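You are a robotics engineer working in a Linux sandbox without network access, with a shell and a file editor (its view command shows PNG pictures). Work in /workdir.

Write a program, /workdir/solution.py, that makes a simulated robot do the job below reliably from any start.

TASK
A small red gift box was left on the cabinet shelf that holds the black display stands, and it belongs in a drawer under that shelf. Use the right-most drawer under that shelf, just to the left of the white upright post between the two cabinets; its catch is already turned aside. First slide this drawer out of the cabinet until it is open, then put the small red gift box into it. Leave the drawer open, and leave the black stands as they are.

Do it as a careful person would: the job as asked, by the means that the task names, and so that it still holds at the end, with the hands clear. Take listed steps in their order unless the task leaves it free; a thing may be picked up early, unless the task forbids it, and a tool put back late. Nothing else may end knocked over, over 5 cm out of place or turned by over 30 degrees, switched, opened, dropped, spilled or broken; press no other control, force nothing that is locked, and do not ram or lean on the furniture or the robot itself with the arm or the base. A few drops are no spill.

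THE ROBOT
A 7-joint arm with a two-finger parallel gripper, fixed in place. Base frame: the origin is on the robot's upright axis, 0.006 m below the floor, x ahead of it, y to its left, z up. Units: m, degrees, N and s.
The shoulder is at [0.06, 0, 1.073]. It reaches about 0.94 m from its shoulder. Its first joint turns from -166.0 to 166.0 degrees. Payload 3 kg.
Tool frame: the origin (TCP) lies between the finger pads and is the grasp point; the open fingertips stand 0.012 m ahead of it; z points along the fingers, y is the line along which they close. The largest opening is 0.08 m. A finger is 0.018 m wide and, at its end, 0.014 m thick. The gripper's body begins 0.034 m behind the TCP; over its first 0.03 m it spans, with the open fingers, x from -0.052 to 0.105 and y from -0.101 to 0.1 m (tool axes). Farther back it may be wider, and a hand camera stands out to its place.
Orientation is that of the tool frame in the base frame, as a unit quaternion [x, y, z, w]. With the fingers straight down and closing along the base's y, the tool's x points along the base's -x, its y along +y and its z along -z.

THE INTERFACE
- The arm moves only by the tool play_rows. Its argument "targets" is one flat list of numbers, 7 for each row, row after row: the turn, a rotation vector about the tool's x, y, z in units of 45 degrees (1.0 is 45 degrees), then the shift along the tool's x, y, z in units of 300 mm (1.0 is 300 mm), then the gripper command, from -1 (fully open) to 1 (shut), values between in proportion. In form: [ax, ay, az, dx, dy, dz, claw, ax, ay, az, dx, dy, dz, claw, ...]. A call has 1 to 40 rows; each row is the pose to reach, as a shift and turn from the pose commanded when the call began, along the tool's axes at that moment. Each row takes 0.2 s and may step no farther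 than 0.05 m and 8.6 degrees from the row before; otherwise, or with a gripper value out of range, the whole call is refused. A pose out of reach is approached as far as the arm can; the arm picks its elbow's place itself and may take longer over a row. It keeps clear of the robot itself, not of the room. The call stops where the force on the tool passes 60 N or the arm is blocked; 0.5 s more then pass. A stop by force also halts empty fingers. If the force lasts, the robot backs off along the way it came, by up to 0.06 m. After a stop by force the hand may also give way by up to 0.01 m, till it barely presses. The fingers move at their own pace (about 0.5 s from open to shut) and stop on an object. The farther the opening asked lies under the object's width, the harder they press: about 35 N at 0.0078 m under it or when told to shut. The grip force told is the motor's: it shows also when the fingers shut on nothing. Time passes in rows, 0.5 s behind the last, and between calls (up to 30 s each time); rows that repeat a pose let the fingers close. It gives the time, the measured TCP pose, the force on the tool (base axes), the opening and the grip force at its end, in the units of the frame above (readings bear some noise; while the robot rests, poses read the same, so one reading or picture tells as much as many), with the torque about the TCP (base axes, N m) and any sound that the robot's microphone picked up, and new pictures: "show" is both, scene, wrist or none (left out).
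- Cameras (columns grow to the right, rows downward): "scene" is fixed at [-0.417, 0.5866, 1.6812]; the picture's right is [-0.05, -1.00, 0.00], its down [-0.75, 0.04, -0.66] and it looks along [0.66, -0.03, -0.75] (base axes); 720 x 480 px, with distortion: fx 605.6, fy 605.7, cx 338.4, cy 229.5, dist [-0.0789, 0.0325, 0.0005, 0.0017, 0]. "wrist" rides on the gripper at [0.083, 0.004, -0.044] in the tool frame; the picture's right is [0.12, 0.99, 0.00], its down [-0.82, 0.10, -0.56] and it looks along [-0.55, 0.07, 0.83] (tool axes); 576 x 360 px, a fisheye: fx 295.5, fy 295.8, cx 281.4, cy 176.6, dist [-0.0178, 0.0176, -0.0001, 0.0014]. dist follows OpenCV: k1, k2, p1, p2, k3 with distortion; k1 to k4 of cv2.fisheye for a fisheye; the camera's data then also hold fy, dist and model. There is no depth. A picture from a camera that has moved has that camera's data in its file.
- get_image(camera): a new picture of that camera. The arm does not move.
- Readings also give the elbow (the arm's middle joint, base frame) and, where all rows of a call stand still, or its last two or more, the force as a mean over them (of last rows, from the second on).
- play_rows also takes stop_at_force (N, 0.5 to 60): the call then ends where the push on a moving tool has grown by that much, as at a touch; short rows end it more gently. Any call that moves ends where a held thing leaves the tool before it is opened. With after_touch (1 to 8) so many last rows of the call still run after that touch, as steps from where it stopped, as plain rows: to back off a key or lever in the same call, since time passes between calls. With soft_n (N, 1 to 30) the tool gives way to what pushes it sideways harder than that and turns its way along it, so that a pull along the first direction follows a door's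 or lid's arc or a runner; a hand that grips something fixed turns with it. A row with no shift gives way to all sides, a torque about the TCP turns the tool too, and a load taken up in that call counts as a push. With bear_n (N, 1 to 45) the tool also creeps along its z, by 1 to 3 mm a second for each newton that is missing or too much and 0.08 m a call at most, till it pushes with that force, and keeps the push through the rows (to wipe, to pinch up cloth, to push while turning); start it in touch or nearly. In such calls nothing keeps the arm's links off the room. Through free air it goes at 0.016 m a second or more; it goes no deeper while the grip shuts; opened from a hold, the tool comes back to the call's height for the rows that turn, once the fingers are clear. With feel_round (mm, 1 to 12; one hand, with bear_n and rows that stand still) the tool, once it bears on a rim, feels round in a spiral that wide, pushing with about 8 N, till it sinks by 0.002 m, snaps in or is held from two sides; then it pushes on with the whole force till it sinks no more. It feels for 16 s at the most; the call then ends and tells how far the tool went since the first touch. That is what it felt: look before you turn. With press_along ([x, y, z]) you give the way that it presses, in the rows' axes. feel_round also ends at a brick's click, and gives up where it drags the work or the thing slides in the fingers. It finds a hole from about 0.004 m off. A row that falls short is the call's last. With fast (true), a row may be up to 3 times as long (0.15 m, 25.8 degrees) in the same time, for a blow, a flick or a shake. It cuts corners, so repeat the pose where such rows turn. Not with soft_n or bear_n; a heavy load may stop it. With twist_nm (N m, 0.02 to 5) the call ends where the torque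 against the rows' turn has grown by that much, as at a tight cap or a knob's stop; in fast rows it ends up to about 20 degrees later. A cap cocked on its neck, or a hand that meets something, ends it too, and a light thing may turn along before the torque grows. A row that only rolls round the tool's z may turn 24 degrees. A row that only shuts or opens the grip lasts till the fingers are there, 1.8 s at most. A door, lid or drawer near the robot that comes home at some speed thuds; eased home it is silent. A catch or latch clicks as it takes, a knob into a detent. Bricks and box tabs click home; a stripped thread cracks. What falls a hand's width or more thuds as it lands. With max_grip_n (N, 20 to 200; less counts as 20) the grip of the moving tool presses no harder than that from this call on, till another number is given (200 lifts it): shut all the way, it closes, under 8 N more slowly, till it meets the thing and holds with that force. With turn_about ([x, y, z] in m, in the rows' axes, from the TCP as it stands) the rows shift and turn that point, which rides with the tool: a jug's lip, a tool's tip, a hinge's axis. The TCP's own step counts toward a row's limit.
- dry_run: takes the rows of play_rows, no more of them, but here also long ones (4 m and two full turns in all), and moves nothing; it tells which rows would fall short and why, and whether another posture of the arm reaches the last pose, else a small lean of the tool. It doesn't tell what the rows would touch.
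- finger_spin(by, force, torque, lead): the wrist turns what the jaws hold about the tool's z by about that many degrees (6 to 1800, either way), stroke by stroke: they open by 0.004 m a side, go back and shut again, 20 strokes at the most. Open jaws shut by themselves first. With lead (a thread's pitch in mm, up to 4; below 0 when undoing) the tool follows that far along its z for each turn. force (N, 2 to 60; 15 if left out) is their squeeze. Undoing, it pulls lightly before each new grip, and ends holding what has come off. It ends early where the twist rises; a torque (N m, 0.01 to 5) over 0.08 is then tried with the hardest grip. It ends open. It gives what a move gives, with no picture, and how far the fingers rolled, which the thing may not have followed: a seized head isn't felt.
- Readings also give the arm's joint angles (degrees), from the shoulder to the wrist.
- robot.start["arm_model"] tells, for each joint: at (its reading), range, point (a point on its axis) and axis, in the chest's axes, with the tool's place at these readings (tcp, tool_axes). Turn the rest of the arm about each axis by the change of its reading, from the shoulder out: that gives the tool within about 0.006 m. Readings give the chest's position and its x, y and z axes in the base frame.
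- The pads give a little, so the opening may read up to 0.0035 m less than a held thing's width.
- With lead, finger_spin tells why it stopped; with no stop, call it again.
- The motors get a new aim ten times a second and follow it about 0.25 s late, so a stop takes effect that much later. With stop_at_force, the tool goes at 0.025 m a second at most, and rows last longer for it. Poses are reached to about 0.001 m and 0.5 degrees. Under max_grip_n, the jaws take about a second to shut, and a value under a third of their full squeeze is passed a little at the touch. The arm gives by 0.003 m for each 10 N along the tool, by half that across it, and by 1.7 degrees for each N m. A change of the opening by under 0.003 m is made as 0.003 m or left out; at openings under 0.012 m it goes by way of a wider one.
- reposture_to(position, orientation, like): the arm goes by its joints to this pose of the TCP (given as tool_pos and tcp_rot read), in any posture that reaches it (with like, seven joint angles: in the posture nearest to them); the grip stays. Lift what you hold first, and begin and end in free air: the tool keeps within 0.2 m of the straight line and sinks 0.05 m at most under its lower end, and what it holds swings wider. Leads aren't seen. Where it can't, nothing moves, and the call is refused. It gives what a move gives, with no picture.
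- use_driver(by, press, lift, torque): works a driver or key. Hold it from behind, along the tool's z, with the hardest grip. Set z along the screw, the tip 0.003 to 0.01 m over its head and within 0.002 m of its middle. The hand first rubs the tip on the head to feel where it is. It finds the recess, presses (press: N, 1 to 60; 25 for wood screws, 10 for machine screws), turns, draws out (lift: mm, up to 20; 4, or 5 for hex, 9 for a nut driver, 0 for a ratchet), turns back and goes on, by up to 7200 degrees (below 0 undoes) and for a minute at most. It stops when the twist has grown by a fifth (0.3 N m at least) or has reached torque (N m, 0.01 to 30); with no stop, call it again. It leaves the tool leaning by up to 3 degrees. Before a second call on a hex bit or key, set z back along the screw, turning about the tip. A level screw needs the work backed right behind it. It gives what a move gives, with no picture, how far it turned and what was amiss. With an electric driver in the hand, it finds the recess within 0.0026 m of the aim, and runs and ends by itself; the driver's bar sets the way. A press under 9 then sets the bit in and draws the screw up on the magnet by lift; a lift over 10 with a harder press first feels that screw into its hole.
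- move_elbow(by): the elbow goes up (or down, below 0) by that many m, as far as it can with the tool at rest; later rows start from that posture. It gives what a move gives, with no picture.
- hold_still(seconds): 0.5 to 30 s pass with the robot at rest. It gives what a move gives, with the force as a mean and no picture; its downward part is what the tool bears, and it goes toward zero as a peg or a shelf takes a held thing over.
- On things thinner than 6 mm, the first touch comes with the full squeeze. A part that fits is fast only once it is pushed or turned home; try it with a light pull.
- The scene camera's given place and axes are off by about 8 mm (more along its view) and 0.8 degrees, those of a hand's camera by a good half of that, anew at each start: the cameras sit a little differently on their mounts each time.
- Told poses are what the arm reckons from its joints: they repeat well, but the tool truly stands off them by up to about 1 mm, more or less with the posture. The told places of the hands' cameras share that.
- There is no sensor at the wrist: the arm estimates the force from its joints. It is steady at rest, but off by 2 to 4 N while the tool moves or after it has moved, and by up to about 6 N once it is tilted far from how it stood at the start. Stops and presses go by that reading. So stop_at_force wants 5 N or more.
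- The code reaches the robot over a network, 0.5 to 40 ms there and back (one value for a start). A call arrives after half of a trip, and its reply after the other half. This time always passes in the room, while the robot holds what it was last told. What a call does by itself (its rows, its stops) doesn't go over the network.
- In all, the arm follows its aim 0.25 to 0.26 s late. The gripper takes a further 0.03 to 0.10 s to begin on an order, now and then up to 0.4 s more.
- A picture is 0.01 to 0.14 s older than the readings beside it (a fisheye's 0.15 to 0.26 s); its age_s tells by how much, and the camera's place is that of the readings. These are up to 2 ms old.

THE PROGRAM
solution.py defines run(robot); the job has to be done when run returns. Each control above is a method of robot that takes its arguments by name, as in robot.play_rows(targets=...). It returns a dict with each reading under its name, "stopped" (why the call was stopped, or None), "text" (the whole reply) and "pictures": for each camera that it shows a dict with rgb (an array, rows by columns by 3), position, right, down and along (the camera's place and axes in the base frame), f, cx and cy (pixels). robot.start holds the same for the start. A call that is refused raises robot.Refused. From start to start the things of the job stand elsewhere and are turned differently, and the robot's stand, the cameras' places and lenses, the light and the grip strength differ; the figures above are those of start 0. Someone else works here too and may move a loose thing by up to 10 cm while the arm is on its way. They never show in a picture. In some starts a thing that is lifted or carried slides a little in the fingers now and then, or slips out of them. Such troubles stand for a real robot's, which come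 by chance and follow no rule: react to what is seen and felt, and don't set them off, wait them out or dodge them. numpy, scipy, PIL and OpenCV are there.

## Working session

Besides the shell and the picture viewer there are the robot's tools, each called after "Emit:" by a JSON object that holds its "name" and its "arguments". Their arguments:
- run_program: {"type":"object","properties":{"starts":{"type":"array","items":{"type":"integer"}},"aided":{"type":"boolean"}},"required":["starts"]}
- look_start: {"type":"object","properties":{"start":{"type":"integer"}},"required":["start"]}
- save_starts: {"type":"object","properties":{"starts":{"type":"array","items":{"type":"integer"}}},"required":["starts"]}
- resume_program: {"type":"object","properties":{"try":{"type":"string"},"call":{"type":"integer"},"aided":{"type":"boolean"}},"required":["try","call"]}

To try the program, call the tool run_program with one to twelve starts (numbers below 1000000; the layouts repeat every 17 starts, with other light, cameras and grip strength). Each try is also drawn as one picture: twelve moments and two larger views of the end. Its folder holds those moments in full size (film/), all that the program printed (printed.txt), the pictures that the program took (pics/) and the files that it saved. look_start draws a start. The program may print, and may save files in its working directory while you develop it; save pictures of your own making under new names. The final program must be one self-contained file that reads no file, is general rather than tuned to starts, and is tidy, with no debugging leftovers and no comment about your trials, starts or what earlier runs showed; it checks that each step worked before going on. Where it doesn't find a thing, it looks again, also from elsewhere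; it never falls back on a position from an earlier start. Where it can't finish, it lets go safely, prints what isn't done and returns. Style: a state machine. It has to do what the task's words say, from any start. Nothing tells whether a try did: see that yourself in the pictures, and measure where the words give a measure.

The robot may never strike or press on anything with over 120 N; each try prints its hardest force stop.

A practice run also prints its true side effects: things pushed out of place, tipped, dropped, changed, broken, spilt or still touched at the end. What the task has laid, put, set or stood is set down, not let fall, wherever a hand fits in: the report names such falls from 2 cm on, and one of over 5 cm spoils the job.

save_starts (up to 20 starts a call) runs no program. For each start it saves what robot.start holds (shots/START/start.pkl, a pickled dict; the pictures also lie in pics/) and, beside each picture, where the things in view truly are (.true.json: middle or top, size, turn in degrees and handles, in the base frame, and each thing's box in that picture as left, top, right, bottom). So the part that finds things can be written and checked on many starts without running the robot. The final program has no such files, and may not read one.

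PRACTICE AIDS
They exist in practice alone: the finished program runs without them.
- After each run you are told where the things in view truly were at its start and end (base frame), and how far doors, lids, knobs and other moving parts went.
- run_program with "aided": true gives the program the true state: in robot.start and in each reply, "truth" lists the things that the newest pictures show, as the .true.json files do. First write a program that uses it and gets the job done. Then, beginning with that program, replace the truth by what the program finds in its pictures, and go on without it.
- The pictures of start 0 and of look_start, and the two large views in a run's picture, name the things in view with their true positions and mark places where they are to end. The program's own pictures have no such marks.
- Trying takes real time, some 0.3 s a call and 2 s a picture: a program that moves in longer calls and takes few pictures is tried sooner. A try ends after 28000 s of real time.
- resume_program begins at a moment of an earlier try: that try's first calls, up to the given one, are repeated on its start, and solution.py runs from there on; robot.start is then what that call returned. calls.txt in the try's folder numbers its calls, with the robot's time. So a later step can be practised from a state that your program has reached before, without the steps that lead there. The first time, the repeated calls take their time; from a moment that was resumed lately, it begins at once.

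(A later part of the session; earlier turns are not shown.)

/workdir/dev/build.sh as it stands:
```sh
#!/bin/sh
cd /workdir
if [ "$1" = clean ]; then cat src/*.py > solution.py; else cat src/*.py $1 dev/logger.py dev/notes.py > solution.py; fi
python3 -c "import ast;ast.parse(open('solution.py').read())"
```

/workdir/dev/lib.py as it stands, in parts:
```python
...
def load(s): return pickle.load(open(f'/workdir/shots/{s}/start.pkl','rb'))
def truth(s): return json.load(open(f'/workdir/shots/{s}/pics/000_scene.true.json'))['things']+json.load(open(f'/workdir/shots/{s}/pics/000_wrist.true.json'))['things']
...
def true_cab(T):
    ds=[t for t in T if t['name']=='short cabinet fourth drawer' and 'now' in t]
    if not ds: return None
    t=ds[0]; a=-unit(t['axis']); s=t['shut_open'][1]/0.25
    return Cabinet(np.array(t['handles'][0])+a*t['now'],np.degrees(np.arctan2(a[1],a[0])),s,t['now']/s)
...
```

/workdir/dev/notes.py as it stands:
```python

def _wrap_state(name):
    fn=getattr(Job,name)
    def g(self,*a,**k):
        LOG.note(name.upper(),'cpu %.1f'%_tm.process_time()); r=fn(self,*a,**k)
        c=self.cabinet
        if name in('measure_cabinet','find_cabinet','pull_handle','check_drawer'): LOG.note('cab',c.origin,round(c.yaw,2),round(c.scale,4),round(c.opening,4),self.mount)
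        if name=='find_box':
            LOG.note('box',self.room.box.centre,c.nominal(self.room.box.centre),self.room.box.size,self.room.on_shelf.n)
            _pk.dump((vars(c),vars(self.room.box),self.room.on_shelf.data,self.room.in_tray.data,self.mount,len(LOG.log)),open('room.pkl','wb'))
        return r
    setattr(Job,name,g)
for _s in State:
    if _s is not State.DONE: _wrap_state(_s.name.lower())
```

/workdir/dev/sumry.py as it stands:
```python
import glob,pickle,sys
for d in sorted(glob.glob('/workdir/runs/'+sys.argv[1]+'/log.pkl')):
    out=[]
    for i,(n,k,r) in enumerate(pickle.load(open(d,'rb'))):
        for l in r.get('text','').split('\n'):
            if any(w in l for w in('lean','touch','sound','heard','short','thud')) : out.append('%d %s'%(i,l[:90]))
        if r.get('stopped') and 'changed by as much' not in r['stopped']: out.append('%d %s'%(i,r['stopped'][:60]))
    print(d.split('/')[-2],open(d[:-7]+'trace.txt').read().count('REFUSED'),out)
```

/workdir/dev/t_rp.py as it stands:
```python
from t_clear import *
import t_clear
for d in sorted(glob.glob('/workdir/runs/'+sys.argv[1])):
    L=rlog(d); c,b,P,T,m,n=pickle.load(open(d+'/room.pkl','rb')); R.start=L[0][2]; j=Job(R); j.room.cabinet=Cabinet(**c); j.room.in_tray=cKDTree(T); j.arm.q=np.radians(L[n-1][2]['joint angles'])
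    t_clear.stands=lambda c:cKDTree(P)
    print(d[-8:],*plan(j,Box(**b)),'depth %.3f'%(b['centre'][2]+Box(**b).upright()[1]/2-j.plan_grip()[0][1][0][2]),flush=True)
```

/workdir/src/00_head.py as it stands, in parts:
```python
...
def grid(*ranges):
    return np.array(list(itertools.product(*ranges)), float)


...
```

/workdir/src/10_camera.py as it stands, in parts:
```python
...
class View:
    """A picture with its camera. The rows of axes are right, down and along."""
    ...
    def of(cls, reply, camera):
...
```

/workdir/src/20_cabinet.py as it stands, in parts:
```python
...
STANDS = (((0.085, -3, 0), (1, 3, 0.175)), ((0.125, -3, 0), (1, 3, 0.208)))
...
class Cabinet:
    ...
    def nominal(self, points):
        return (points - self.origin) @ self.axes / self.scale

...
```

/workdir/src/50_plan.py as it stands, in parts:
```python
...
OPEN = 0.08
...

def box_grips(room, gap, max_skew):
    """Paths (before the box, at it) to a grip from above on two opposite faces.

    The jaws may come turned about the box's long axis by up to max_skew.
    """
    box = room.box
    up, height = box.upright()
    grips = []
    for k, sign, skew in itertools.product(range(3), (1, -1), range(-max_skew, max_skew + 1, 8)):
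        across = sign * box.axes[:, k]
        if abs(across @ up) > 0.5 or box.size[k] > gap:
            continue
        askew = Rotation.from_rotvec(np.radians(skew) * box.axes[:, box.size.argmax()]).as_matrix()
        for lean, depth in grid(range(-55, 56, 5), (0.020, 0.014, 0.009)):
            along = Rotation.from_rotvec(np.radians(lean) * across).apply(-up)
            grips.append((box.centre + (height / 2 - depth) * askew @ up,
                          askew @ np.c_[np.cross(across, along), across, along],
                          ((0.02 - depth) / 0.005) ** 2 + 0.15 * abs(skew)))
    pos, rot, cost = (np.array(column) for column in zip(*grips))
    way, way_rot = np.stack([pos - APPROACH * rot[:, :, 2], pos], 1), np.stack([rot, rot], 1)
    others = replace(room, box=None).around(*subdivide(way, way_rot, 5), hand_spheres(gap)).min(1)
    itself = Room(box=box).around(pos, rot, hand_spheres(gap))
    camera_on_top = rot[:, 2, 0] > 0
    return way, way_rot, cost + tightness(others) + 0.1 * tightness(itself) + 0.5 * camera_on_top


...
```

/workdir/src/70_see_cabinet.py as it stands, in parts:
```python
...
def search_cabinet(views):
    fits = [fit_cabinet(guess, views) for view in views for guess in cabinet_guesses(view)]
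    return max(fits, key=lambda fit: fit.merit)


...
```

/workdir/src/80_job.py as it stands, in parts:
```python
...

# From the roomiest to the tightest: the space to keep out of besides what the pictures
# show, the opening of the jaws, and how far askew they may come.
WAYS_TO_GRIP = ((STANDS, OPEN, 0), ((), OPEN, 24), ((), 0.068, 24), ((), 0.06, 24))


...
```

```bash
cd /workdir/dev && sleep 45; cat a.txt
```

```text
start100 gap 0.080 skew 0 yaw -15 pitch 68 | in 14 st1@10 s24 | carry 18 st1@0 s24 | load -3 st1@0 s24 [-0.088 -0.06 ]  12s depth 0.020
start103 gap 0.080 skew 0 yaw 60 pitch 56 | in 16 st1@10 s21 | carry 14 wallR@59 s0 | load 9 st1@11 s24 [-0.1  -0.07]  5s depth 0.014
start107 gap 0.080 skew 0 yaw -49 pitch 58 | in 12 st1@10 s21 | carry 17 st1@0 s21 | load 18 st1@16 s18 [-0.079 -0.06 ]  5s depth 0.020
start109 gap 0.080 skew 0 yaw -24 pitch 66 | in 17 st1@10 s24 | carry 18 purse@59 s15 | load 9 st1@0 s24 [-0.089 -0.06 ]  4s depth 0.020
start114 gap 0.080 skew 0 yaw -1 pitch 64 | in 14 st1@10 s24 | carry 13 purse@59 s15 | load -5 st1@0 s0 [-0.088 -0.05 ]  6s depth 0.020
start116 gap 0.080 skew 0 yaw 10 pitch 64 | in 11 st1@10 s21 | carry 11 upper@9 s14 | load -15 st1@0 s0 [-0.069 -0.05 ]  4s depth 0.014
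_start26 gap 0.080 skew 0 yaw 58 pitch 51 | in 13 st1@10 s21 | carry 6 rail@57 s0 | load 12 st1@12 s6 [-0.089 -0.06 ]  4s depth 0.014
_start45 gap 0.080 skew 0 yaw -37 pitch 66 | in 13 st1@10 s24 | carry 17 st1@0 s24 | load 9 st1@0 s0 [-0.089 -0.05 ]  5s depth 0.020
_start64 gap 0.080 skew 0 yaw -41 pitch 45 | in 12 st1@10 s21 | carry 11 front@59 s11 | load -7 st1@0 s18 [-0.067 -0.06 ]  5s depth 0.014
_start75 gap 0.080 skew 0 yaw -24 pitch 66 | in 17 st1@10 s24 | carry 18 purse@59 s15 | load 9 st1@0 s24 [-0.089 -0.06 ]  4s depth 0.020
```

```bash
cd /workdir/dev && export OMP_NUM_THREADS=1 OPENBLAS_NUM_THREADS=1 && python3 - <<'E'
p='/workdir/src/50_plan.py'; s=open(p).read()
s=s.replace('''def box_grips(room, gap, max_skew):
    """Paths (before the box, at it) to a grip from above on two opposite faces.

    The jaws may come turned about the box's long axis by up to max_skew.
    """
    box = room.box
''','''def box_grips(room, gap, cramped):
    """Paths (before the box, at it) to a grip from above on two opposite faces.

    Where it is cramped, the jaws may come less deep and turned about the box's long axis.
    """
    skews, depths = (range(-24, 25, 8), (0.020, 0.014, 0.009)) if cramped else ((0,), (0.020,))
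    box = room.box
''')
s=s.replace("(1, -1), range(-max_skew, max_skew + 1, 8)):","(1, -1), skews):")
s=s.replace("grid(range(-55, 56, 5), (0.020, 0.014, 0.009)):","grid(range(-55, 56, 5), depths):")
s=s.replace("((0.02 - depth) / 0.005) ** 2 + 0.15","((depths[0] - depth) / 0.004) ** 2 + 0.15")
s=s.replace("gap, max_skew)","gap, cramped)")
open(p,'w').write(s)
p='/workdir/src/80_job.py'; s=open(p).read()
s=s.replace("max_skew","cramped")
s=s.replace('''# From the roomiest to the tightest: the space to keep out of besides what the pictures
# show, the opening of the jaws, and how far askew they may come.
WAYS_TO_GRIP = ((STANDS, OPEN, 0), ((), OPEN, 24), ((), 0.068, 24), ((), 0.06, 24))
''','''# From the roomiest to the tightest: the space to keep out of besides what the pictures
# show, the opening of the jaws, and whether cramped grips will do.
WAYS_TO_GRIP = ((STANDS, OPEN, False), ((), OPEN, True), ((), 0.068, True), ((), 0.06, True))
''')
open(p,'w').write(s)
E
(python3 t_rp.py '01[24]*' > a.txt 2>&1 &) ; cat t_moved.py; python3 t_moved.py up 1 20; cat a.txt
```

```text
from t_clear import *
mode,seed,n=sys.argv[1],int(sys.argv[2]),int(sys.argv[3]); rg=np.random.default_rng(seed); ok=0
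for i in range(n):
    st=rg.integers(17); j,box=setup(st); c=j.cabinet; c.opening=.25; j.room.in_tray=purses(c); s=c.scale
    if mode=='up':
        x,y,yaw=rg.uniform(.03,.075),rg.uniform(-.06,.26),rg.uniform(0,180); box=Box(c.at((x,y,.165)),turn('z',c.yaw+yaw),BOX_SIZE*s)
    else:
        size=np.array([.04,.1,.05] if rg.random()<.5 else [.05,.1,.04]); x,y,yaw=rg.uniform(.03,.06),rg.uniform(-.03,.22),rg.uniform(-35,35); box=Box(c.at((x,y,.115+size[2]/2)),turn('z',c.yaw+yaw),size*s)
    try: r=plan(j,box); ok+=1; 
    except StepFailed as e: r=('FAIL',str(e)[:20])
    if r[0]=='FAIL' or 'NOSTANDS' in [x for x in r if isinstance(x,str)] or len(sys.argv)>4: print(st,'%.3f %.3f %.0f'%(x,y,yaw),*r,flush=True)
print(ok,'of',n)
1 0.052 0.254 173 gap 0.080 skew 24 yaw 59 pitch 55 | in 8 glass@10 s19 | carry 6 glass@0 s24 | load 5 glass@3 s18 [-0.1  -0.07] NOSTANDS 3s
3 0.069 0.220 85 gap 0.080 skew 24 yaw 61 pitch 40 | in -0 st2@10 s24 | carry 4 st2@0 s24 | load -10 st1@0 s18 [-0.05 -0.05] NOSTANDS 4s
12 0.059 0.198 173 gap 0.080 skew 24 yaw 17 pitch 45 | in 8 st1@10 s24 | carry 12 st1@0 s24 | load 3 st1@0 s0 [-0.06 -0.05] NOSTANDS 4s
20 of 20
start100 gap 0.080 skew 0 yaw -15 pitch 68 | in 14 st1@10 s24 | carry 18 st1@0 s24 | load -3 st1@0 s24 [-0.088 -0.06 ]  8s depth 0.020
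start103 gap 0.080 skew 0 yaw 60 pitch 56 | in 10 st1@10 s21 | carry 9 wallR@59 s0 | load 9 st1@17 s24 [-0.1  -0.07]  1s depth 0.020
start107 gap 0.080 skew 0 yaw -49 pitch 58 | in 12 st1@10 s21 | carry 17 st1@0 s21 | load 18 st1@16 s18 [-0.079 -0.06 ]  3s depth 0.020
start109 gap 0.080 skew 0 yaw -24 pitch 66 | in 17 st1@10 s24 | carry 18 purse@59 s15 | load 9 st1@0 s24 [-0.089 -0.06 ]  3s depth 0.020
start114 gap 0.080 skew 0 yaw -1 pitch 64 | in 14 st1@10 s24 | carry 13 purse@59 s15 | load -5 st1@0 s0 [-0.088 -0.05 ]  2s depth 0.020
start116 gap 0.080 skew 0 yaw 10 pitch 64 | in 5 st1@10 s21 | carry 9 st1@0 s21 | load -15 st1@0 s0 [-0.089 -0.05 ]  1s depth 0.020
_start26 gap 0.080 skew 0 yaw 58 pitch 56 | in 7 st1@10 s21 | carry 4 wallR@59 s16 | load 12 st1@12 s6 [-0.089 -0.06 ]  2s depth 0.020
```

```bash
cd /workdir/dev && export OMP_NUM_THREADS=1 OPENBLAS_NUM_THREADS=1 && cat > t_coarse.py <<'E'
from lib import *
for s in eval(sys.argv[1]):
    st=load(s); c=true_cab(truth(s)); t=time.process_time()
    V=[View.of(st,'scene'),View.of(st,'wrist')]; f=search_cabinet(V)
    if c is None: print(s,'no truth',f.merit,f.agreement); continue
    e=c.nominal(f.thing.origin)
    print(s,(e*1000).round(),'%.1f %.3f | %d %.2f | %.1fs'%((f.thing.yaw-c.yaw+180)%360-180,f.thing.scale-c.scale,f.merit,f.agreement,time.process_time()-t),'BAD' if np.linalg.norm(e)>0.05 else '',flush=True)
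E
sh build.sh; (python3 t_coarse.py 'range(77,97)' > b.txt 2>&1; python3 plan_all.py $(seq 77 96) > pa0.txt 2>&1 ) > /dev/null 2>&1 &
echo started
```

```text
started
```

Emit:
{"name": "run_program", "arguments": {"starts": [120,121,122,123,124,125,126,127,128]}}

```text
start 120: the program ran to its end; ended at 137 s after 83 calls; force stops 0; side effects: none; picture: runs/017_start120/film.png
truly, at the start (base frame, m): short cabinet fourth drawer middle [0.6, 0.472, 0.945], slid to 0.0 (shut 0.0, open 0.27); gift box middle [0.381, 0.552, 1.144], turned 9.0 degrees; plate easel middle [0.611, 0.488, 1.487], turned -56.0 degrees; brass wall plate middle [0.607, 0.485, 1.539], turned -56.0 degrees; short cabinet fourth drawer catch middle [0.529, 0.343, 1.066], turned to 90.0 degrees (shut 0.0, open 90.0); copper tumbler middle [0.645, 0.4, 1.133], turned 94.0 degrees; display stand middle [0.537, 0.502, 1.134], turned -45.0 degrees; bag of wadding middle [0.754, 0.238, 1.124]
truly, at the end (base frame, m): short cabinet fourth drawer middle [0.405, 0.286, 0.945], slid to 0.2698 (shut 0.0, open 0.27); gift box middle [0.472, 0.242, 0.961], turned 38.0 degrees; short cabinet fourth drawer top [0.425, 0.304, 0.907], turned -46.0 degrees; short cabinet fourth drawer catch middle [0.529, 0.343, 1.066], turned to 90.0 degrees (shut 0.0, open 90.0); leather purse middle [0.415, 0.375, 0.952], turned -44.0 degrees; display stand middle [0.537, 0.502, 1.134], turned -45.0 degrees; leather purse middle [0.333, 0.296, 0.916], turned -46.0 degrees; leather purse middle [0.411, 0.373, 0.934], turned -45.0 degrees; copper tumbler middle [0.645, 0.4, 1.133], turned 94.0 degrees; leather purse middle [0.414, 0.373, 0.916], turned -45.0 degrees; plate easel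 middle [0.611, 0.488, 1.487], turned -56.0 degrees; short cabinet third drawer catch middle [0.278, 0.605, 1.021], turned to -0.0 degrees (shut 0.0, open 90.0); display stand middle [0.404, 0.65, 1.134], turned -47.0 degrees; brass wall plate middle [0.607, 0.485, 1.539], turned -56.0 degrees
truly, parts that move: short cabinet fourth drawer slides from 0 (shut) to 270 (open) mm: 0 at the start, 0 to 269.9 on the way, 269.8 at the end; short cabinet fourth drawer catch turns from 0 (shut) to 90 (open) degrees: 90 at the start, 90 to 90 on the way, 90 at the end; short cabinet third drawer catch turns from 0 (shut) to 90 (open) degrees: -0 at the start, -0 to -0 on the way, -0 at the end; short cabinet third drawer slides from 0 (shut) to 270 (open) mm: 0 at the start, 0 to 0 on the way, 0 at the end; long cabinet first drawer catch turns from 0 (shut) to 90 (open) degrees: -0 at the start, -0 to -0 on the way, -0 at the end; long cabinet first drawer slides from 0 (shut) to 270 (open) mm: 0 at the start, 0 to 0 on the way, 0 at the end
Done: the drawer is 100% open and the box is in it.

start 121: the program ran to its end; ended at 110 s after 69 calls; force stops 0; side effects: none; picture: runs/017_start121/film.png
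truly, at the start (base frame, m): short cabinet fourth drawer middle [0.491, -0.631, 0.841], slid to 0.0 (shut 0.0, open 0.24); gift box middle [0.52, -0.441, 1.019], turned 54.0 degrees; short cabinet second glass door middle [0.874, -0.139, 1.246], slid to 0.4683 (shut 0.0, open 0.48); short cabinet first glass door middle [0.923, -0.075, 1.246], slid to 0.0 (shut 0.0, open 0.528); short cabinet third drawer catch middle [0.608, -0.344, 0.909], turned to -0.0 degrees (shut 0.0, open 90.0); display stand middle [0.772, -0.328, 1.009], turned -141.0 degrees; display stand middle [0.652, -0.453, 1.009], turned -137.0 degrees
truly, at the end (base frame, m): short cabinet fourth drawer middle [0.325, -0.459, 0.841], slid to 0.2389 (shut 0.0, open 0.24); gift box middle [0.302, -0.505, 0.855], turned -5.0 degrees; short cabinet fourth drawer top [0.342, -0.476, 0.807], turned -136.0 degrees; short cabinet fourth drawer catch middle [0.375, -0.568, 0.949], turned to 90.0 degrees (shut 0.0, open 90.0); display stand middle [0.513, -0.569, 1.009], turned -139.0 degrees; leather purse middle [0.404, -0.467, 0.847], turned -134.0 degrees; leather purse middle [0.334, -0.394, 0.815], turned -136.0 degrees; leather purse middle [0.403, -0.464, 0.831], turned -134.0 degrees; leather purse middle [0.402, -0.466, 0.815], turned -135.0 degrees; plate easel middle [0.505, -0.641, 1.323], turned -146.0 degrees; short cabinet third drawer catch middle [0.608, -0.344, 0.909], turned to -0.0 degrees (shut 0.0, open 90.0); display stand middle [0.652, -0.453, 1.009], turned -137.0 degrees; brass wall plate middle [0.502, -0.637, 1.369], turned -146.0 degrees; display stand middle [0.573, -0.645, 1.009], turned -137.0 degrees; bag of wadding middle [0.283, -0.767, 1.0]; display stand middle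 [0.71, -0.517, 1.009], turned -136.0 degrees
truly, parts that move: short cabinet fourth drawer slides from 0 (shut) to 240 (open) mm: 0 at the start, 0 to 239.8 on the way, 238.9 at the end; short cabinet second glass door slides from 0 (shut) to 480 (open) mm: 468.3 at the start, 468.3 to 468.3 on the way, 468.3 at the end; short cabinet first glass door slides from 0 (shut) to 528 (open) mm: 0 at the start, 0 to 0 on the way, 0 at the end; short cabinet third drawer catch turns from 0 (shut) to 90 (open) degrees: -0 at the start, -0 to -0 on the way, -0 at the end; short cabinet fourth drawer catch turns from 0 (shut) to 90 (open) degrees: 90 at the start, 90 to 90 on the way, 90 at the end; short cabinet third drawer slides from 0 (shut) to 240 (open) mm: 0 at the start, 0 to 0 on the way, 0 at the end; long cabinet first drawer catch turns from 0 (shut) to 90 (open) degrees: -0 at the start, -0 to -0 on the way, -0 at the end; long cabinet first drawer slides from 0 (shut) to 240 (open) mm: 0 at the start, 0 to 0 on the way, 0 at the end
Done: the drawer is 100% open and the box is in it.

start 122: the program ran to its end; ended at 106 s after 67 calls; force stops 0; side effects: none; picture: runs/017_start122/film.png
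truly, at the start (base frame, m): short cabinet fourth drawer middle [0.362, 0.787, 0.823], slid to 0.0 (shut 0.0, open 0.23); gift box middle [0.268, 0.757, 0.992], turned -156.0 degrees
truly, at the end (base frame, m): short cabinet fourth drawer middle [0.198, 0.627, 0.823], slid to 0.2296 (shut 0.0, open 0.23); gift box middle [0.249, 0.61, 0.837], turned -177.0 degrees; short cabinet fourth drawer top [0.214, 0.643, 0.79], turned -46.0 degrees; short cabinet fourth drawer catch middle [0.303, 0.676, 0.926], turned to 90.0 degrees (shut 0.0, open 90.0); leather purse middle [0.205, 0.703, 0.828], turned -43.0 degrees; leather purse middle [0.136, 0.635, 0.798], turned -45.0 degrees; leather purse middle [0.202, 0.701, 0.813], turned -44.0 degrees; display stand middle [0.378, 0.74, 0.981], turned -46.0 degrees; leather purse middle [0.205, 0.701, 0.798], turned -44.0 degrees; display stand middle [0.257, 0.872, 0.981], turned -47.0 degrees; plate easel middle [0.372, 0.8, 1.285], turned -56.0 degrees; short cabinet third drawer catch middle [0.086, 0.897, 0.888], turned to -0.0 degrees (shut 0.0, open 90.0); bag of wadding middle [0.495, 0.588, 0.975]; brass wall plate middle [0.368, 0.798, 1.329], turned -56.0 degrees; display stand middle [0.438, 0.804, 0.981], turned -44.0 degrees; display stand middle [0.319, 0.931, 0.981], turned -49.0 degrees
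truly, parts that move: short cabinet fourth drawer slides from 0 (shut) to 230 (open) mm: 0 at the start, 0 to 230.2 on the way, 229.6 at the end; short cabinet fourth drawer catch turns from 0 (shut) to 90 (open) degrees: 90 at the start, 90 to 90 on the way, 90 at the end; short cabinet third drawer catch turns from 0 (shut) to 90 (open) degrees: -0 at the start, -0 to -0 on the way, -0 at the end; short cabinet third drawer slides from 0 (shut) to 230 (open) mm: 0 at the start, 0 to 0 on the way, 0 at the end; long cabinet first drawer catch turns from 0 (shut) to 90 (open) degrees: -0 at the start, -0 to -0 on the way, -0 at the end; long cabinet first drawer slides from 0 (shut) to 230 (open) mm: 0 at the start, 0 to 0 on the way, 0 at the end
Done: the drawer is 100% open and the box is in it.

start 123: the program ran to its end; ended at 109 s after 69 calls; force stops 0; side effects: none; picture: runs/017_start123/film.png
truly, at the start (base frame, m): short cabinet fourth drawer middle [0.49, 0.732, 0.821], slid to 0.0 (shut 0.0, open 0.233); gift box middle [0.331, 0.661, 0.991], turned 92.0 degrees; short cabinet second glass door middle [-0.073, 0.669, 1.215], slid to 0.4164 (shut 0.0, open 0.466); short cabinet third drawer catch middle [0.211, 0.621, 0.887], turned to -0.0 degrees (shut 0.0, open 90.0); display stand middle [0.242, 0.722, 0.982], turned 2.0 degrees; display stand middle [0.076, 0.718, 0.982], turned 15.0 degrees; short cabinet first glass door middle [-0.19, 0.662, 1.215], slid to 0.0 (shut 0.0, open 0.513); short cabinet second drawer catch middle [-0.064, 0.632, 0.887], turned to -0.0 degrees (shut 0.0, open 90.0)
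truly, at the end (base frame, m): short cabinet fourth drawer middle [0.481, 0.5, 0.821], slid to 0.2317 (shut 0.0, open 0.233); gift box middle [0.537, 0.515, 0.835], turned 41.0 degrees; short cabinet fourth drawer top [0.482, 0.523, 0.788], turned -2.0 degrees; short cabinet fourth drawer catch middle [0.524, 0.609, 0.925], turned to 90.0 degrees (shut 0.0, open 90.0); display stand middle [0.425, 0.712, 0.982], turned -4.0 degrees; leather purse middle [0.433, 0.561, 0.827], turned 0.0 degrees; leather purse middle [0.429, 0.463, 0.796], turned -2.0 degrees; leather purse middle [0.432, 0.558, 0.811], turned -1.0 degrees; plate easel middle [0.488, 0.748, 1.289], turned -12.0 degrees; leather purse middle [0.434, 0.559, 0.796], turned -1.0 degrees; short cabinet third drawer catch middle [0.211, 0.621, 0.887], turned to -0.0 degrees (shut 0.0, open 90.0); display stand middle [0.242, 0.722, 0.982], turned 2.0 degrees; brass wall plate middle [0.487, 0.744, 1.334], turned -12.0 degrees; bag of wadding middle [0.726, 0.678, 0.975]; display stand middle [0.426, 0.806, 0.982], turned -7.0 degrees; hand bell middle [0.553, 0.859, 1.016], turned -112.0 degrees
truly, parts that move: short cabinet fourth drawer slides from 0 (shut) to 233 (open) mm: 0 at the start, 0 to 233.1 on the way, 231.7 at the end; short cabinet second glass door slides from 0 (shut) to 466 (open) mm: 416.4 at the start, 416.4 to 416.4 on the way, 416.4 at the end; short cabinet third drawer catch turns from 0 (shut) to 90 (open) degrees: -0 at the start, -0 to -0 on the way, -0 at the end; short cabinet first glass door slides from 0 (shut) to 513 (open) mm: 0 at the start, 0 to 0 on the way, 0 at the end; short cabinet second drawer catch turns from 0 (shut) to 90 (open) degrees: -0 at the start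, -0 to -0 on the way, -0 at the end; short cabinet fourth drawer catch turns from 0 (shut) to 90 (open) degrees: 90 at the start, 90 to 90 on the way, 90 at the end; short cabinet third drawer slides from 0 (shut) to 233 (open) mm: 0 at the start, 0 to 0 on the way, 0 at the end; long cabinet first drawer catch turns from 0 (shut) to 90 (open) degrees: -0 at the start, -0 to -0 on the way, -0 at the end
Done: the drawer is 99% open and the box is in it.

start 124: the program ran to its end; ended at 254 s after 162 calls; force stops 0; side effects: none; picture: runs/017_start124/film.png
truly, at the start (base frame, m): short cabinet fourth drawer middle [0.336, 0.699, 0.925], slid to 0.0 (shut 0.0, open 0.259); gift box middle [0.196, 0.676, 1.117], turned -83.0 degrees; short cabinet fourth drawer catch middle [0.281, 0.568, 1.042], turned to 90.0 degrees (shut 0.0, open 90.0); plate easel middle [0.345, 0.715, 1.446], turned -50.0 degrees; display stand middle [0.262, 0.734, 1.106], turned -41.0 degrees; brass wall plate middle [0.341, 0.712, 1.496], turned -50.0 degrees; short cabinet third drawer catch middle [0.015, 0.793, 0.999], turned to -0.0 degrees (shut 0.0, open 90.0)
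truly, at the end (base frame, m): short cabinet fourth drawer middle [0.169, 0.501, 0.925], slid to 0.2594 (shut 0.0, open 0.259); gift box middle [0.24, 0.483, 0.941], turned -91.0 degrees; short cabinet fourth drawer top [0.185, 0.521, 0.889], turned -40.0 degrees; short cabinet fourth drawer catch middle [0.281, 0.568, 1.042], turned to 90.0 degrees (shut 0.0, open 90.0); leather purse middle [0.168, 0.587, 0.932], turned -38.0 degrees; display stand middle [0.262, 0.735, 1.106], turned -41.0 degrees; leather purse middle [0.098, 0.504, 0.898], turned -40.0 degrees; leather purse middle [0.165, 0.586, 0.915], turned -39.0 degrees; hand bell middle [0.388, 0.636, 1.123], turned -173.0 degrees; leather purse middle [0.168, 0.585, 0.898], turned -39.0 degrees; plate easel middle [0.345, 0.715, 1.446], turned -50.0 degrees; short cabinet third drawer catch middle [0.015, 0.793, 0.999], turned to -0.0 degrees (shut 0.0, open 90.0); display stand middle [0.122, 0.856, 1.106], turned -38.0 degrees; brass wall plate middle [0.341, 0.712, 1.496], turned -50.0 degrees; display stand middle [0.325, 0.804, 1.106], turned -40.0 degrees
truly, parts that move: short cabinet fourth drawer slides from 0 (shut) to 259 (open) mm: 0 at the start, 0 to 259.5 on the way, 259.4 at the end; short cabinet fourth drawer catch turns from 0 (shut) to 90 (open) degrees: 90 at the start, 90 to 90 on the way, 90 at the end; short cabinet third drawer catch turns from 0 (shut) to 90 (open) degrees: -0 at the start, -0 to -0 on the way, -0 at the end; short cabinet third drawer slides from 0 (shut) to 259 (open) mm: 0 at the start, 0 to 0 on the way, 0 at the end; long cabinet first drawer catch turns from 0 (shut) to 90 (open) degrees: -0 at the start, -0 to -0 on the way, -0 at the end; long cabinet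 first drawer slides from 0 (shut) to 259 (open) mm: 0 at the start, 0 to 0 on the way, 0 at the end
The box has slid in the fingers.
The box has slid in the fingers.
The box has slid in the fingers.
The box has slid in the fingers.
The box has slid in the fingers.
The box has slid in the fingers.
Done: the drawer is 100% open and the box is in it.

start 125: the program ran to its end; ended at 110 s after 68 calls; force stops 0; side effects: none; picture: runs/017_start125/film.png
truly, at the start (base frame, m): short cabinet fourth drawer middle [0.531, -0.618, 0.917], slid to 0.0 (shut 0.0, open 0.261); gift box middle [0.522, -0.513, 1.107], turned 165.0 degrees; plate easel middle [0.547, -0.627, 1.441], turned -139.0 degrees; brass wall plate middle [0.544, -0.623, 1.491], turned -139.0 degrees; paper tube middle [0.609, -0.391, 1.172], turned 27.0 degrees
truly, at the end (base frame, m): short cabinet fourth drawer middle [0.33, -0.454, 0.917], slid to 0.2593 (shut 0.0, open 0.261); gift box middle [0.312, -0.505, 0.933], turned 95.0 degrees; short cabinet fourth drawer top [0.35, -0.471, 0.881], turned -129.0 degrees; short cabinet fourth drawer catch middle [0.398, -0.565, 1.034], turned to 90.0 degrees (shut 0.0, open 90.0); paper tube middle [0.609, -0.391, 1.172], turned 27.0 degrees; leather purse middle [0.417, -0.452, 0.924], turned -127.0 degrees; leather purse middle [0.331, -0.383, 0.89], turned -129.0 degrees; leather purse middle [0.415, -0.449, 0.907], turned -127.0 degrees; leather purse middle [0.415, -0.452, 0.89], turned -128.0 degrees; display stand middle [0.553, -0.622, 1.098], turned -130.0 degrees; plate easel middle [0.547, -0.627, 1.441], turned -139.0 degrees; short cabinet third drawer catch middle [0.62, -0.293, 0.991], turned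 to -0.0 degrees (shut 0.0, open 90.0); display stand middle [0.675, -0.477, 1.098], turned -130.0 degrees; brass wall plate middle [0.544, -0.623, 1.491], turned -139.0 degrees; bag of wadding middle [0.325, -0.793, 1.09]
truly, parts that move: short cabinet fourth drawer slides from 0 (shut) to 261 (open) mm: 0 at the start, 0 to 260.7 on the way, 259.3 at the end; short cabinet fourth drawer catch turns from 0 (shut) to 90 (open) degrees: 90 at the start, 90 to 90 on the way, 90 at the end; short cabinet third drawer catch turns from 0 (shut) to 90 (open) degrees: -0 at the start, -0 to -0 on the way, -0 at the end; short cabinet third drawer slides from 0 (shut) to 261 (open) mm: 0 at the start, 0 to 0 on the way, 0 at the end; long cabinet first drawer catch turns from 0 (shut) to 90 (open) degrees: -0 at the start, -0 to -0 on the way, -0 at the end; long cabinet first drawer slides from 0 (shut) to 261 (open) mm: 0 at the start, 0 to 0 on the way, 0 at the end
Done: the drawer is 99% open and the box is in it.

start 126: the program ran to its end; ended at 108 s after 67 calls; force stops 0; side effects: none; picture: runs/017_start126/film.png
truly, at the start (base frame, m): short cabinet fourth drawer middle [0.232, 0.777, 0.903], slid to 0.0 (shut 0.0, open 0.258); gift box middle [0.112, 0.691, 1.093], turned 64.0 degrees; short cabinet fourth drawer catch middle [0.264, 0.639, 1.019], turned to 90.0 degrees (shut 0.0, open 90.0); plate easel middle [0.23, 0.795, 1.421], turned -15.0 degrees; brass wall plate middle [0.229, 0.79, 1.471], turned -15.0 degrees; display stand middle [0.177, 0.76, 1.084], turned -5.0 degrees
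truly, at the end (base frame, m): short cabinet fourth drawer middle [0.212, 0.521, 0.903], slid to 0.257 (shut 0.0, open 0.258); gift box middle [0.273, 0.532, 0.919], turned 33.0 degrees; short cabinet fourth drawer top [0.214, 0.546, 0.868], turned -5.0 degrees; short cabinet fourth drawer catch middle [0.264, 0.639, 1.019], turned to 90.0 degrees (shut 0.0, open 90.0); leather purse middle [0.162, 0.59, 0.91], turned -2.0 degrees; leather purse middle [0.153, 0.482, 0.876], turned -4.0 degrees; display stand middle [0.177, 0.76, 1.084], turned -5.0 degrees; leather purse middle [0.16, 0.587, 0.893], turned -3.0 degrees; leather purse middle [0.162, 0.588, 0.876], turned -3.0 degrees; plate easel middle [0.23, 0.795, 1.421], turned -15.0 degrees; display stand middle [-0.013, 0.776, 1.084], turned 0.0 degrees; short cabinet third drawer catch middle [-0.082, 0.667, 0.976], turned to -0.0 degrees (shut 0.0, open 90.0); brass wall plate middle [0.229, 0.79, 1.471], turned -15.0 degrees; bag of wadding middle [0.49, 0.707, 1.074]; display stand middle [0.184, 0.86, 1.084], turned -1.0 degrees
truly, parts that move: short cabinet fourth drawer slides from 0 (shut) to 258 (open) mm: 0 at the start, 0 to 257.8 on the way, 257 at the end; short cabinet fourth drawer catch turns from 0 (shut) to 90 (open) degrees: 90 at the start, 90 to 90 on the way, 90 at the end; short cabinet third drawer catch turns from 0 (shut) to 90 (open) degrees: -0 at the start, -0 to -0 on the way, -0 at the end; short cabinet third drawer slides from 0 (shut) to 258 (open) mm: 0 at the start, 0 to 0 on the way, 0 at the end; long cabinet first drawer catch turns from 0 (shut) to 90 (open) degrees: -0 at the start, -0 to -0 on the way, -0 at the end; long cabinet first drawer slides from 0 (shut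) to 258 (open) mm: 0 at the start, 0 to 0 on the way, 0 at the end
Done: the drawer is 100% open and the box is in it.

start 127: the program ran to its end; ended at 189 s after 118 calls; force stops 0; side effects: none; picture: runs/017_start127/film.png
truly, at the start (base frame, m): short cabinet fourth drawer middle [0.478, 0.715, 0.827], slid to 0.0 (shut 0.0, open 0.236); gift box middle [0.296, 0.784, 1.001], turned -79.0 degrees
truly, at the end (base frame, m): short cabinet fourth drawer middle [0.311, 0.551, 0.827], slid to 0.2344 (shut 0.0, open 0.236); gift box middle [0.372, 0.53, 0.841], turned 171.0 degrees; short cabinet fourth drawer top [0.328, 0.567, 0.794], turned -45.0 degrees; polish bottle middle [0.437, 0.666, 1.006], turned -97.0 degrees; short cabinet fourth drawer catch middle [0.418, 0.601, 0.933], turned to 90.0 degrees (shut 0.0, open 90.0); leather purse middle [0.318, 0.629, 0.833], turned -43.0 degrees; leather purse middle [0.248, 0.559, 0.802], turned -45.0 degrees; leather purse middle [0.315, 0.628, 0.817], turned -44.0 degrees; leather purse middle [0.318, 0.627, 0.802], turned -44.0 degrees; plate easel middle [0.488, 0.729, 1.301], turned -55.0 degrees; display stand middle [0.492, 0.737, 0.988], turned -62.0 degrees; short cabinet third drawer catch middle [0.194, 0.827, 0.894], turned to -0.0 degrees (shut 0.0, open 90.0); display stand middle [0.364, 0.866, 0.988], turned -69.0 degrees; brass wall plate middle [0.484, 0.727, 1.347], turned -55.0 degrees; bag of wadding middle [0.615, 0.513, 0.983]; display stand middle [0.557, 0.808, 0.988], turned -51.0 degrees
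truly, parts that move: short cabinet fourth drawer slides from 0 (shut) to 236 (open) mm: 0 at the start, 0 to 236.2 on the way, 234.4 at the end; short cabinet fourth drawer catch turns from 0 (shut) to 90 (open) degrees: 90 at the start, 90 to 90 on the way, 90 at the end; short cabinet third drawer catch turns from 0 (shut) to 90 (open) degrees: -0 at the start, -0 to -0 on the way, -0 at the end; short cabinet third drawer slides from 0 (shut) to 236 (open) mm: 0 at the start, 0 to 0 on the way, 0 at the end; long cabinet first drawer catch turns from 0 (shut) to 90 (open) degrees: -0 at the start, -0 to -0 on the way, -0 at the end; long cabinet first drawer slides from 0 (shut) to 236 (open) mm: 0 at the start, 0 to 0 on the way, 0 at the end; short cabinet second drawer catch turns from 0 (shut) to 90 (open) degrees: -0 at the start, -0 to -0 on the way, -0 at the end; short cabinet second glass door slides from 0 (shut) to 472 (open) mm: 459.3 at the start, 459.3 to 459.3 on the way, 459.3 at the end
The box has slid in the fingers.
The box has slid in the fingers.
The box has slid in the fingers.
Done: the drawer is 99% open and the box is in it.

start 128: the program ran to its end; ended at 162 s after 101 calls; force stops 0; side effects: none; picture: runs/017_start128/film.png
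truly, at the start (base frame, m): short cabinet fourth drawer middle [0.245, 0.716, 0.839], slid to 0.0 (shut 0.0, open 0.24); gift box middle [0.1, 0.611, 1.016], turned 150.0 degrees; short cabinet second glass door middle [-0.347, 0.589, 1.245], slid to 0.4503 (shut 0.0, open 0.481); display stand middle [-0.149, 0.672, 1.009], turned 3.0 degrees; short cabinet third drawer catch middle [-0.03, 0.572, 0.907], turned to -0.0 degrees (shut 0.0, open 90.0); short cabinet first glass door middle [-0.446, 0.569, 1.245], slid to 0.0 (shut 0.0, open 0.529); display stand middle [0.019, 0.685, 1.009], turned 3.0 degrees; print box middle [-0.21, 0.776, 1.37], turned 4.0 degrees; display stand middle [-0.325, 0.659, 1.009], turned 6.0 degrees; display stand middle [-0.158, 0.755, 1.009], turned 5.0 degrees; short cabinet second drawer catch middle [-0.313, 0.553, 0.907], turned to -0.0 degrees (shut 0.0, open 90.0); display stand middle [0.016, 0.771, 1.009], turned 4.0 degrees; display stand middle [-0.333, 0.746, 1.009], turned 1.0 degrees; short cabinet third drawer middle [-0.038, 0.698, 0.839], slid to 0.0 (shut 0.0, open 0.24); display stand middle [0.196, 0.694, 1.009], turned 3.0 degrees
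truly, at the end (base frame, m): short cabinet fourth drawer middle [0.26, 0.478, 0.839], slid to 0.2393 (shut 0.0, open 0.24); gift box middle [0.305, 0.499, 0.854], turned 135.0 degrees; short cabinet fourth drawer top [0.259, 0.501, 0.806], turned 4.0 degrees; short cabinet fourth drawer catch middle [0.293, 0.594, 0.947], turned to 90.0 degrees (shut 0.0, open 90.0); leather purse middle [0.205, 0.535, 0.845], turned 6.0 degrees; display stand middle [0.196, 0.694, 1.009], turned 3.0 degrees; leather purse middle [0.212, 0.434, 0.814], turned 4.0 degrees; leather purse middle [0.204, 0.532, 0.829], turned 5.0 degrees; leather purse middle [0.206, 0.533, 0.814], turned 5.0 degrees; plate easel middle [0.24, 0.733, 1.322], turned -6.0 degrees; display stand middle [0.019, 0.685, 1.009], turned 3.0 degrees; short cabinet third drawer catch middle [-0.03, 0.572, 0.907], turned to -0.0 degrees (shut 0.0, open 90.0); display stand middle [0.194, 0.78, 1.009], turned 4.0 degrees; brass wall plate middle [0.24, 0.728, 1.368], turned -6.0 degrees; bag of wadding middle [0.492, 0.687, 0.998]; display stand middle [0.016, 0.771, 1.009], turned 4.0 degrees
truly, parts that move: short cabinet fourth drawer slides from 0 (shut) to 240 (open) mm: 0 at the start, 0 to 240.4 on the way, 239.3 at the end; short cabinet second glass door slides from 0 (shut) to 481 (open) mm: 450.3 at the start, 450.3 to 450.3 on the way, 450.3 at the end; short cabinet third drawer catch turns from 0 (shut) to 90 (open) degrees: -0 at the start, -0 to -0 on the way, -0 at the end; short cabinet first glass door slides from 0 (shut) to 529 (open) mm: 0 at the start, 0 to 0 on the way, 0 at the end; short cabinet second drawer catch turns from 0 (shut) to 90 (open) degrees: -0 at the start, -0 to -0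 on the way, -0 at the end; short cabinet third drawer slides from 0 (shut) to 240 (open) mm: 0 at the start, 0 to 0 on the way, 0 at the end; short cabinet fourth drawer catch turns from 0 (shut) to 90 (open) degrees: 90 at the start, 90 to 90 on the way, 90 at the end; long cabinet first drawer catch turns from 0 (shut) to 90 (open) degrees: -0 at the start, -0 to -0 on the way, -0 at the end
The box has slid in the fingers.
Done: the drawer is 100% open and the box is in it.
```

```bash
cd /workdir && python3 dev/sumry.py '017*'; cat dev/b.txt dev/pa0.txt; cat dev/logger.py; grep -n -i -E '^ *#|[A-Z_]{6,}' runs/017_start124/trace.txt | cut -c1-140 | head -80
```

```text
017_start120 0 []
017_start121 0 []
017_start122 0 []
017_start123 0 []
017_start124 0 []
017_start125 0 []
017_start126 0 []
017_start127 0 []
017_start128 0 []
77 [-5.  8.  6.] -0.3 0.000 | 136 0.88 | 3.1s 
78 [ 3. -4. -6.] -0.1 0.003 | 146 0.92 | 2.9s 
79 [ 1. -1. -3.] -0.2 -0.005 | 218 0.92 | 2.9s 
80 [-1. -2.  1.] 0.2 0.006 | 253 0.95 | 3.0s 
81 [ 6. -2. -5.] -0.4 0.004 | 186 0.96 | 3.0s 
82 [-1. -5. -3.] -0.1 -0.002 | 176 0.81 | 2.8s 
83 [-1. -5.  4.] -0.6 0.001 | 186 0.89 | 2.9s 
84 [ 0.  2. -2.] -0.2 -0.005 | 221 0.89 | 2.9s 
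85 [  1.  -4. -10.] -0.2 -0.000 | 247 0.95 | 2.9s 
86 [1. 3. 4.] 0.3 -0.002 | 195 0.89 | 2.9s 
87 [-3.  2.  4.] -0.1 -0.003 | 212 0.92 | 2.9s 
88 [ 0.  4. -2.] -0.4 0.007 | 210 0.92 | 2.7s 
89 [ 1. -4.  5.] -0.1 0.004 | 169 0.92 | 2.8s 
90 [ 1. -1.  2.] 0.1 0.013 | 188 0.89 | 2.7s 
91 [-5. -7. -2.] -0.6 -0.006 | 252 0.97 | 2.9s 
92 [-2.  5.  1.] 0.1 -0.008 | 191 0.96 | 2.8s 
93 [-5. -5.  2.] -0.1 -0.005 | 152 0.81 | 2.9s 
94 [-2. -1.  8.] -0.3 0.003 | 107 0.65 | 2.9s 
95 [-4. -2.  0.] -0.0 0.007 | 177 0.89 | 2.9s 
96 [  0. -10.  -1.] -0.3 -0.001 | 150 0.92 | 2.8s 
77 1/0.00/142 1/0.02/48 1/0.02/46 1/0.01/47 PULL 0.25 2/0.14/29 1/0.00/82 1/0.00/83 1/0.00/13 2/0.01/15 1/0.00/59
78 1/0.01/130 1/0.00/44 1/0.01/42 1/0.21/51 PULL 0.25 3/0.16/28 1/0.00/61 1/0.01/72 1/0.00/22 1/0.01/31 1/0.00/51
79 1/0.00/94 1/0.00/55 1/0.00/55 1/0.07/47 PULL 0.25 3/0.18/26(5s) 1/0.00/40 1/0.00/89 1/0.00/18 1/0.00/40 1/0.00/74
80 1/0.01/137 1/0.00/42 1/0.01/38 1/0.06/40 PULL 0.25 3/0.22/26 1/0.00/63 1/0.01/77 1/0.00/26 1/0.01/29 1/0.00/58
81 1/0.02/36 1/0.00/41 1/0.01/35 1/0.02/36 PULL 0.25 2/0.28/31 1/0.00/58 1/0.01/67 2/0.01/12 1/0.01/23 1/0.00/74
82 1/0.00/128 1/0.00/37 2/0.03/25 2/0.02/29 PULL 0.25 2/0.14/27 1/0.00/71 1/0.01/67 1/0.00/27 1/0.01/29 1/0.00/51
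83 EASE-12 2/0.02/149 1/0.00/51 1/0.00/50 1/0.09/50 PULL 0.25 2/0.11/26 1/0.00/39 1/0.00/86 1/0.00/42 1/0.01/34 1/0.00/74
84 1/0.04/90 1/0.01/43 1/0.00/43 1/0.02/50 PULL 0.25 3/0.20/31 1/0.00/66 1/0.01/64 1/0.00/40 1/0.01/37 1/0.00/76
85 EASE6 1/0.00/129 1/0.01/35 2/0.30/34 2/0.03/28 PULL 0.25 3/0.04/28 1/0.00/56 1/0.00/71 2/0.05/6 1/0.00/27 1/0.00/44
86 1/0.00/28 1/0.01/72 1/0.00/69 1/0.04/46 PULL 0.13 3/0.22/24 1/0.00/54 1/0.00/23 1/0.00/53 1/0.00/54 1/0.00/112 1/0.00/16 1/0.00/33 1/0.00/86
87 1/0.01/125 1/0.02/40 1/0.00/38 1/0.02/45 PULL 0.25 3/0.21/26 1/0.00/56 1/0.00/71 1/0.00/49 1/0.01/37 1/0.00/51
88 1/0.01/66 1/0.00/37 2/0.02/26 1/0.03/34 PULL 0.25 3/0.08/29 1/0.00/53 1/0.01/64 1/0.00/22 1/0.00/35 1/0.00/47
89 1/0.00/101 1/0.01/44 1/0.01/31 1/0.01/44 PULL 0.25 2/0.17/26 1/0.00/70 1/0.01/64 1/0.00/26 1/0.01/30 1/0.00/77
90 EASE-13 2/0.02/109 1/0.00/53 1/0.00/47 1/0.06/52 PULL 0.19 3/0.09/30 1/0.00/41 1/0.00/58 1/0.00/41 1/0.00/41 1/0.00/89 1/0.00/24 1/0.01/40 1/0.00/74
91 1/0.01/155 1/0.01/51 1/0.00/51 1/0.01/43 PULL 0.25 3/0.30/25 1/0.00/41 1/0.00/86 1/0.00/39 1/0.00/29 1/0.00/75
92 1/0.00/152 1/0.01/55 1/0.00/50 1/0.02/44 PULL 0.25 3/0.07/25 1/0.00/84 1/0.00/85 1/0.00/45 1/0.01/31 1/0.00/65
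93 1/0.02/125 1/0.00/38 1/0.01/38 1/0.18/52 PULL 0.25 3/0.37/31 1/0.01/50 1/0.01/68 3/0.11/20 1/0.02/20 1/0.00/53
94 1/0.00/-35 1/0.02/41 1/0.01/41 1/0.01/48 PULL 0.25 2/0.14/29 1/0.00/81 1/0.00/78 1/0.00/13 2/0.01/15 1/0.00/62
95 1/0.00/128 1/0.00/34 1/0.00/30 1/0.12/50 PULL 0.25 3/0.13/26 1/0.00/54 1/0.01/66 1/0.00/22 1/0.01/31 1/0.00/56
96 1/0.02/76 1/0.00/56 1/0.00/56 1/0.08/47 PULL 0.25 3/0.22/29(4s) 1/0.00/38 1/0.00/90 1/0.00/18 1/0.00/40 1/0.00/72

import pickle as _pk, time as _tm
np.set_printoptions(precision=4,suppress=True,linewidth=200)
class _Log:
    def __init__(s,r): s._r=r; s.start=r.start; s.Refused=r.Refused; s.log=[('start',{},s._slim(r.start))]; s.f=open('trace.txt','w'); s.last=r.start; s.seen={}; s._t(r.start)
    def _slim(s,rep): return {k:v for k,v in rep.items() if k not in('scene','wrist')}
    def _t(s,rep):
        if rep.get('truth'): s.truth=rep['truth']
    def __getattr__(s,n):
        fn=getattr(s._r,n)
        def g(**kw):
            o={k:v for k,v in kw.items() if k not in('targets','position','orientation','like')}
            try: rep=fn(**kw)
            except s.Refused as e: print('REFUSED',n,e,file=s.f); raise
            s.log.append((n,kw,s._slim(rep))); s.last=rep; s._t(rep)
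            dq=np.abs(np.array(kw['like'])-rep['joint angles']).max().round(1) if 'like' in kw else len(kw.get('targets',[]))//7
            print(len(s.log)-1,rep.get('clock'),n[:4],dq,o or '',rep.get('tool_pos'),[round(x) for x in rep.get('joint angles',[])],rep.get('ft_force'),rep.get('finger_gap'),rep.get('gripper_force'),rep['stopped'] or '',[l for l in rep['text'].split('\n') if 'sound' in l or 'heard' in l] or '',file=s.f,flush=True)
            return rep
        return g
    def note(s,*a): print('#',*a,file=s.f,flush=True); s.log[-1][2].setdefault('notes',[]).append(a)
_run=run
def run(robot):
    global LOG
    LOG=_Log(robot)
    try: _run(LOG)
    finally:
        _pk.dump(LOG.log,open('log.pkl','wb')); LOG.note('cpu',_tm.process_time())
1:# FIND_CABINET cpu 0.3
2:# cab [0.2388 0.5909 0.9384] 49.87 1.0415 0.0 [0. 0. 0. 0. 0. 0.]
3:# MEASURE_CABINET cpu 3.3
4:1 6.2 play 13 {'stop_at_force': 10} [0.0514, 0.5263, 1.3386] [68, -1, 23, 80, 0, 101, 91] [-0.5, 0.0, 1.1] 0.0801 0.0  
13:# cab [0.2405 0.5857 0.9409] 49.72 1.0395 0.0 [-0.0022  0.0019  0.0001 -0.0038 -0.0047  0.0037]
14:# PULL_HANDLE cpu 4.3
20:15 26.0 play 7 {'stop_at_force': 10} [0.2401, 0.5852, 0.9416] [81, 24, 7, 129, -120, 78, 66] [-1.1, -2.5, -0.3] 0.04 0.0  
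21:16 27.4 play 3 {'max_grip_n': 200, 'soft_n': 12} [0.24, 0.5851, 0.9422] [81, 24, 7, 129, -120, 78, 66] [-0.7, -2.3, 2.1] 0.0165 45.1  
23:18 32.6 play 20 {'soft_n': 12} [0.1139, 0.4354, 0.9426] [91, 11, 19, 152, -101, 90, 72] [2.1, 0.8, 2.0] 0.0165 45.0  
27:# cab [0.2406 0.5857 0.9422] 49.77 1.0386 0.1885 [-0.0024  0.0032 -0.0002 -0.0032 -0.0042  0.003 ]
28:# CHECK_DRAWER cpu 4.7
34:# cab [0.2408 0.5859 0.9425] 49.84 1.0393 0.188 [-0.0026  0.0035 -0.0003 -0.0034 -0.0035  0.0021]
35:# DRAW_BY_FRONT cpu 6.4
38:29 51.7 play 14 {'stop_at_force': 10} [0.1595, 0.4889, 1.0175] [76, -5, 2, 132, 0, 52, 28] [-0.1, -0.6, 1.1] 0.0202 0.1  
41:32 57.4 play 10 {'stop_at_force': 10} [0.107, 0.4268, 1.0161] [81, -16, 3, 145, 1, 51, 33] [0.7, 1.7, -2.2] 0.0202 0.1 stopped in row 10:
47:# CHECK_DRAWER cpu 6.6
52:# cab [0.2409 0.586  0.9426] 49.87 1.0394 0.249 [-0.0026  0.0036 -0.0002 -0.0036 -0.003   0.0016]
53:# FIND_BOX cpu 7.2
67:# box [0.1954 0.6748 1.1154] [0.037  0.0885 0.1663] [0.0418 0.052  0.1043] 6144
68:# GRIP_BOX cpu 12.2
75:61 99.8 play 8 {'stop_at_force': 10} [0.1761, 0.6772, 1.1813] [86, 23, 4, 75, -33, 83, -93] [0.4, 0.2, 1.0] 0.0801 0.0  
77:63 102.9 play 9 {'stop_at_force': 10} [0.198, 0.6769, 1.1481] [84, 22, 3, 80, -34, 77, -93] [-1.5, 0.2, 1.7] 0.0801 0.0  
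79:65 106.3 play 3 {'max_grip_n': 25} [0.1977, 0.6769, 1.1486] [84, 23, 3, 80, -34, 78, -93] [-0.7, 0.5, 1.8] 0.0412 22.3  
81:# CARRY cpu 15.2
84:# CARRY cpu 15.4
87:# PUT_BACK cpu 16.0
89:72 117.9 play 24 {'stop_at_force': 6} [0.2038, 0.6777, 1.1525] [88, 23, 2, 82, -48, 80, -84] [-0.2, -1.2, 0.7] 0.0412 22.7 stopped in row
93:# FIND_BOX cpu 16.0
109:# box [0.2247 0.675  1.1157] [0.0553 0.0671 0.1666] [0.0417 0.053  0.1013] 6612
110:# GRIP_BOX cpu 21.3
117:97 155.6 play 9 {'stop_at_force': 10} [0.2034, 0.6753, 1.1798] [83, 22, 5, 78, -37, 80, -92] [-0.1, -1.5, 1.0] 0.0801 0.1  
119:99 158.5 play 8 {'stop_at_force': 10} [0.225, 0.6768, 1.1465] [81, 22, 5, 82, -37, 75, -91] [-0.4, -0.5, 0.5] 0.0801 0.1  
121:101 162.0 play 3 {'max_grip_n': 25} [0.2246, 0.6768, 1.1468] [81, 22, 5, 82, -37, 75, -91] [-0.6, -0.3, 0.6] 0.0412 22.4  
123:# CARRY cpu 22.9
128:# PUT_BACK cpu 23.2
130:108 170.4 play 14 {'stop_at_force': 6} [0.2238, 0.6782, 1.1537] [81, 23, 5, 81, -39, 77, -90] [-0.9, 0.3, -0.7] 0.0412 22.4  
134:# FIND_BOX cpu 23.2
150:# box [0.2262 0.676  1.1154] [0.057  0.0666 0.1663] [0.0419 0.0531 0.1007] 6250
151:# GRIP_BOX cpu 29.0
158:133 208.9 play 9 {'stop_at_force': 10} [0.2049, 0.6766, 1.1784] [83, 22, 5, 78, -36, 80, -92] [-0.1, -1.3, 1.3] 0.0801 0.0  
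160:135 211.8 play 8 {'stop_at_force': 10} [0.2264, 0.6764, 1.1464] [81, 22, 5, 82, -37, 75, -90] [-0.1, -0.3, 2.2] 0.0801 0.0  
162:137 215.2 play 3 {'max_grip_n': 25} [0.2265, 0.6764, 1.146] [81, 22, 5, 82, -37, 75, -90] [0.4, -0.2, 2.0] 0.0412 22.3  
164:# CARRY cpu 30.3
169:# CARRY cpu 30.6
174:# CARRY cpu 31.2
179:# CARRY cpu 32.0
184:# SET_DOWN cpu 32.7
185:155 242.4 play 23 {'stop_at_force': 6} [0.2333, 0.4792, 0.9911] [70, 0, 10, 135, -52, 52, -58] [-0.3, 0.2, -0.7] 0.0412 22.7  
189:# CHECK_RESULT cpu 32.8
194:# cpu 34.757410838
```

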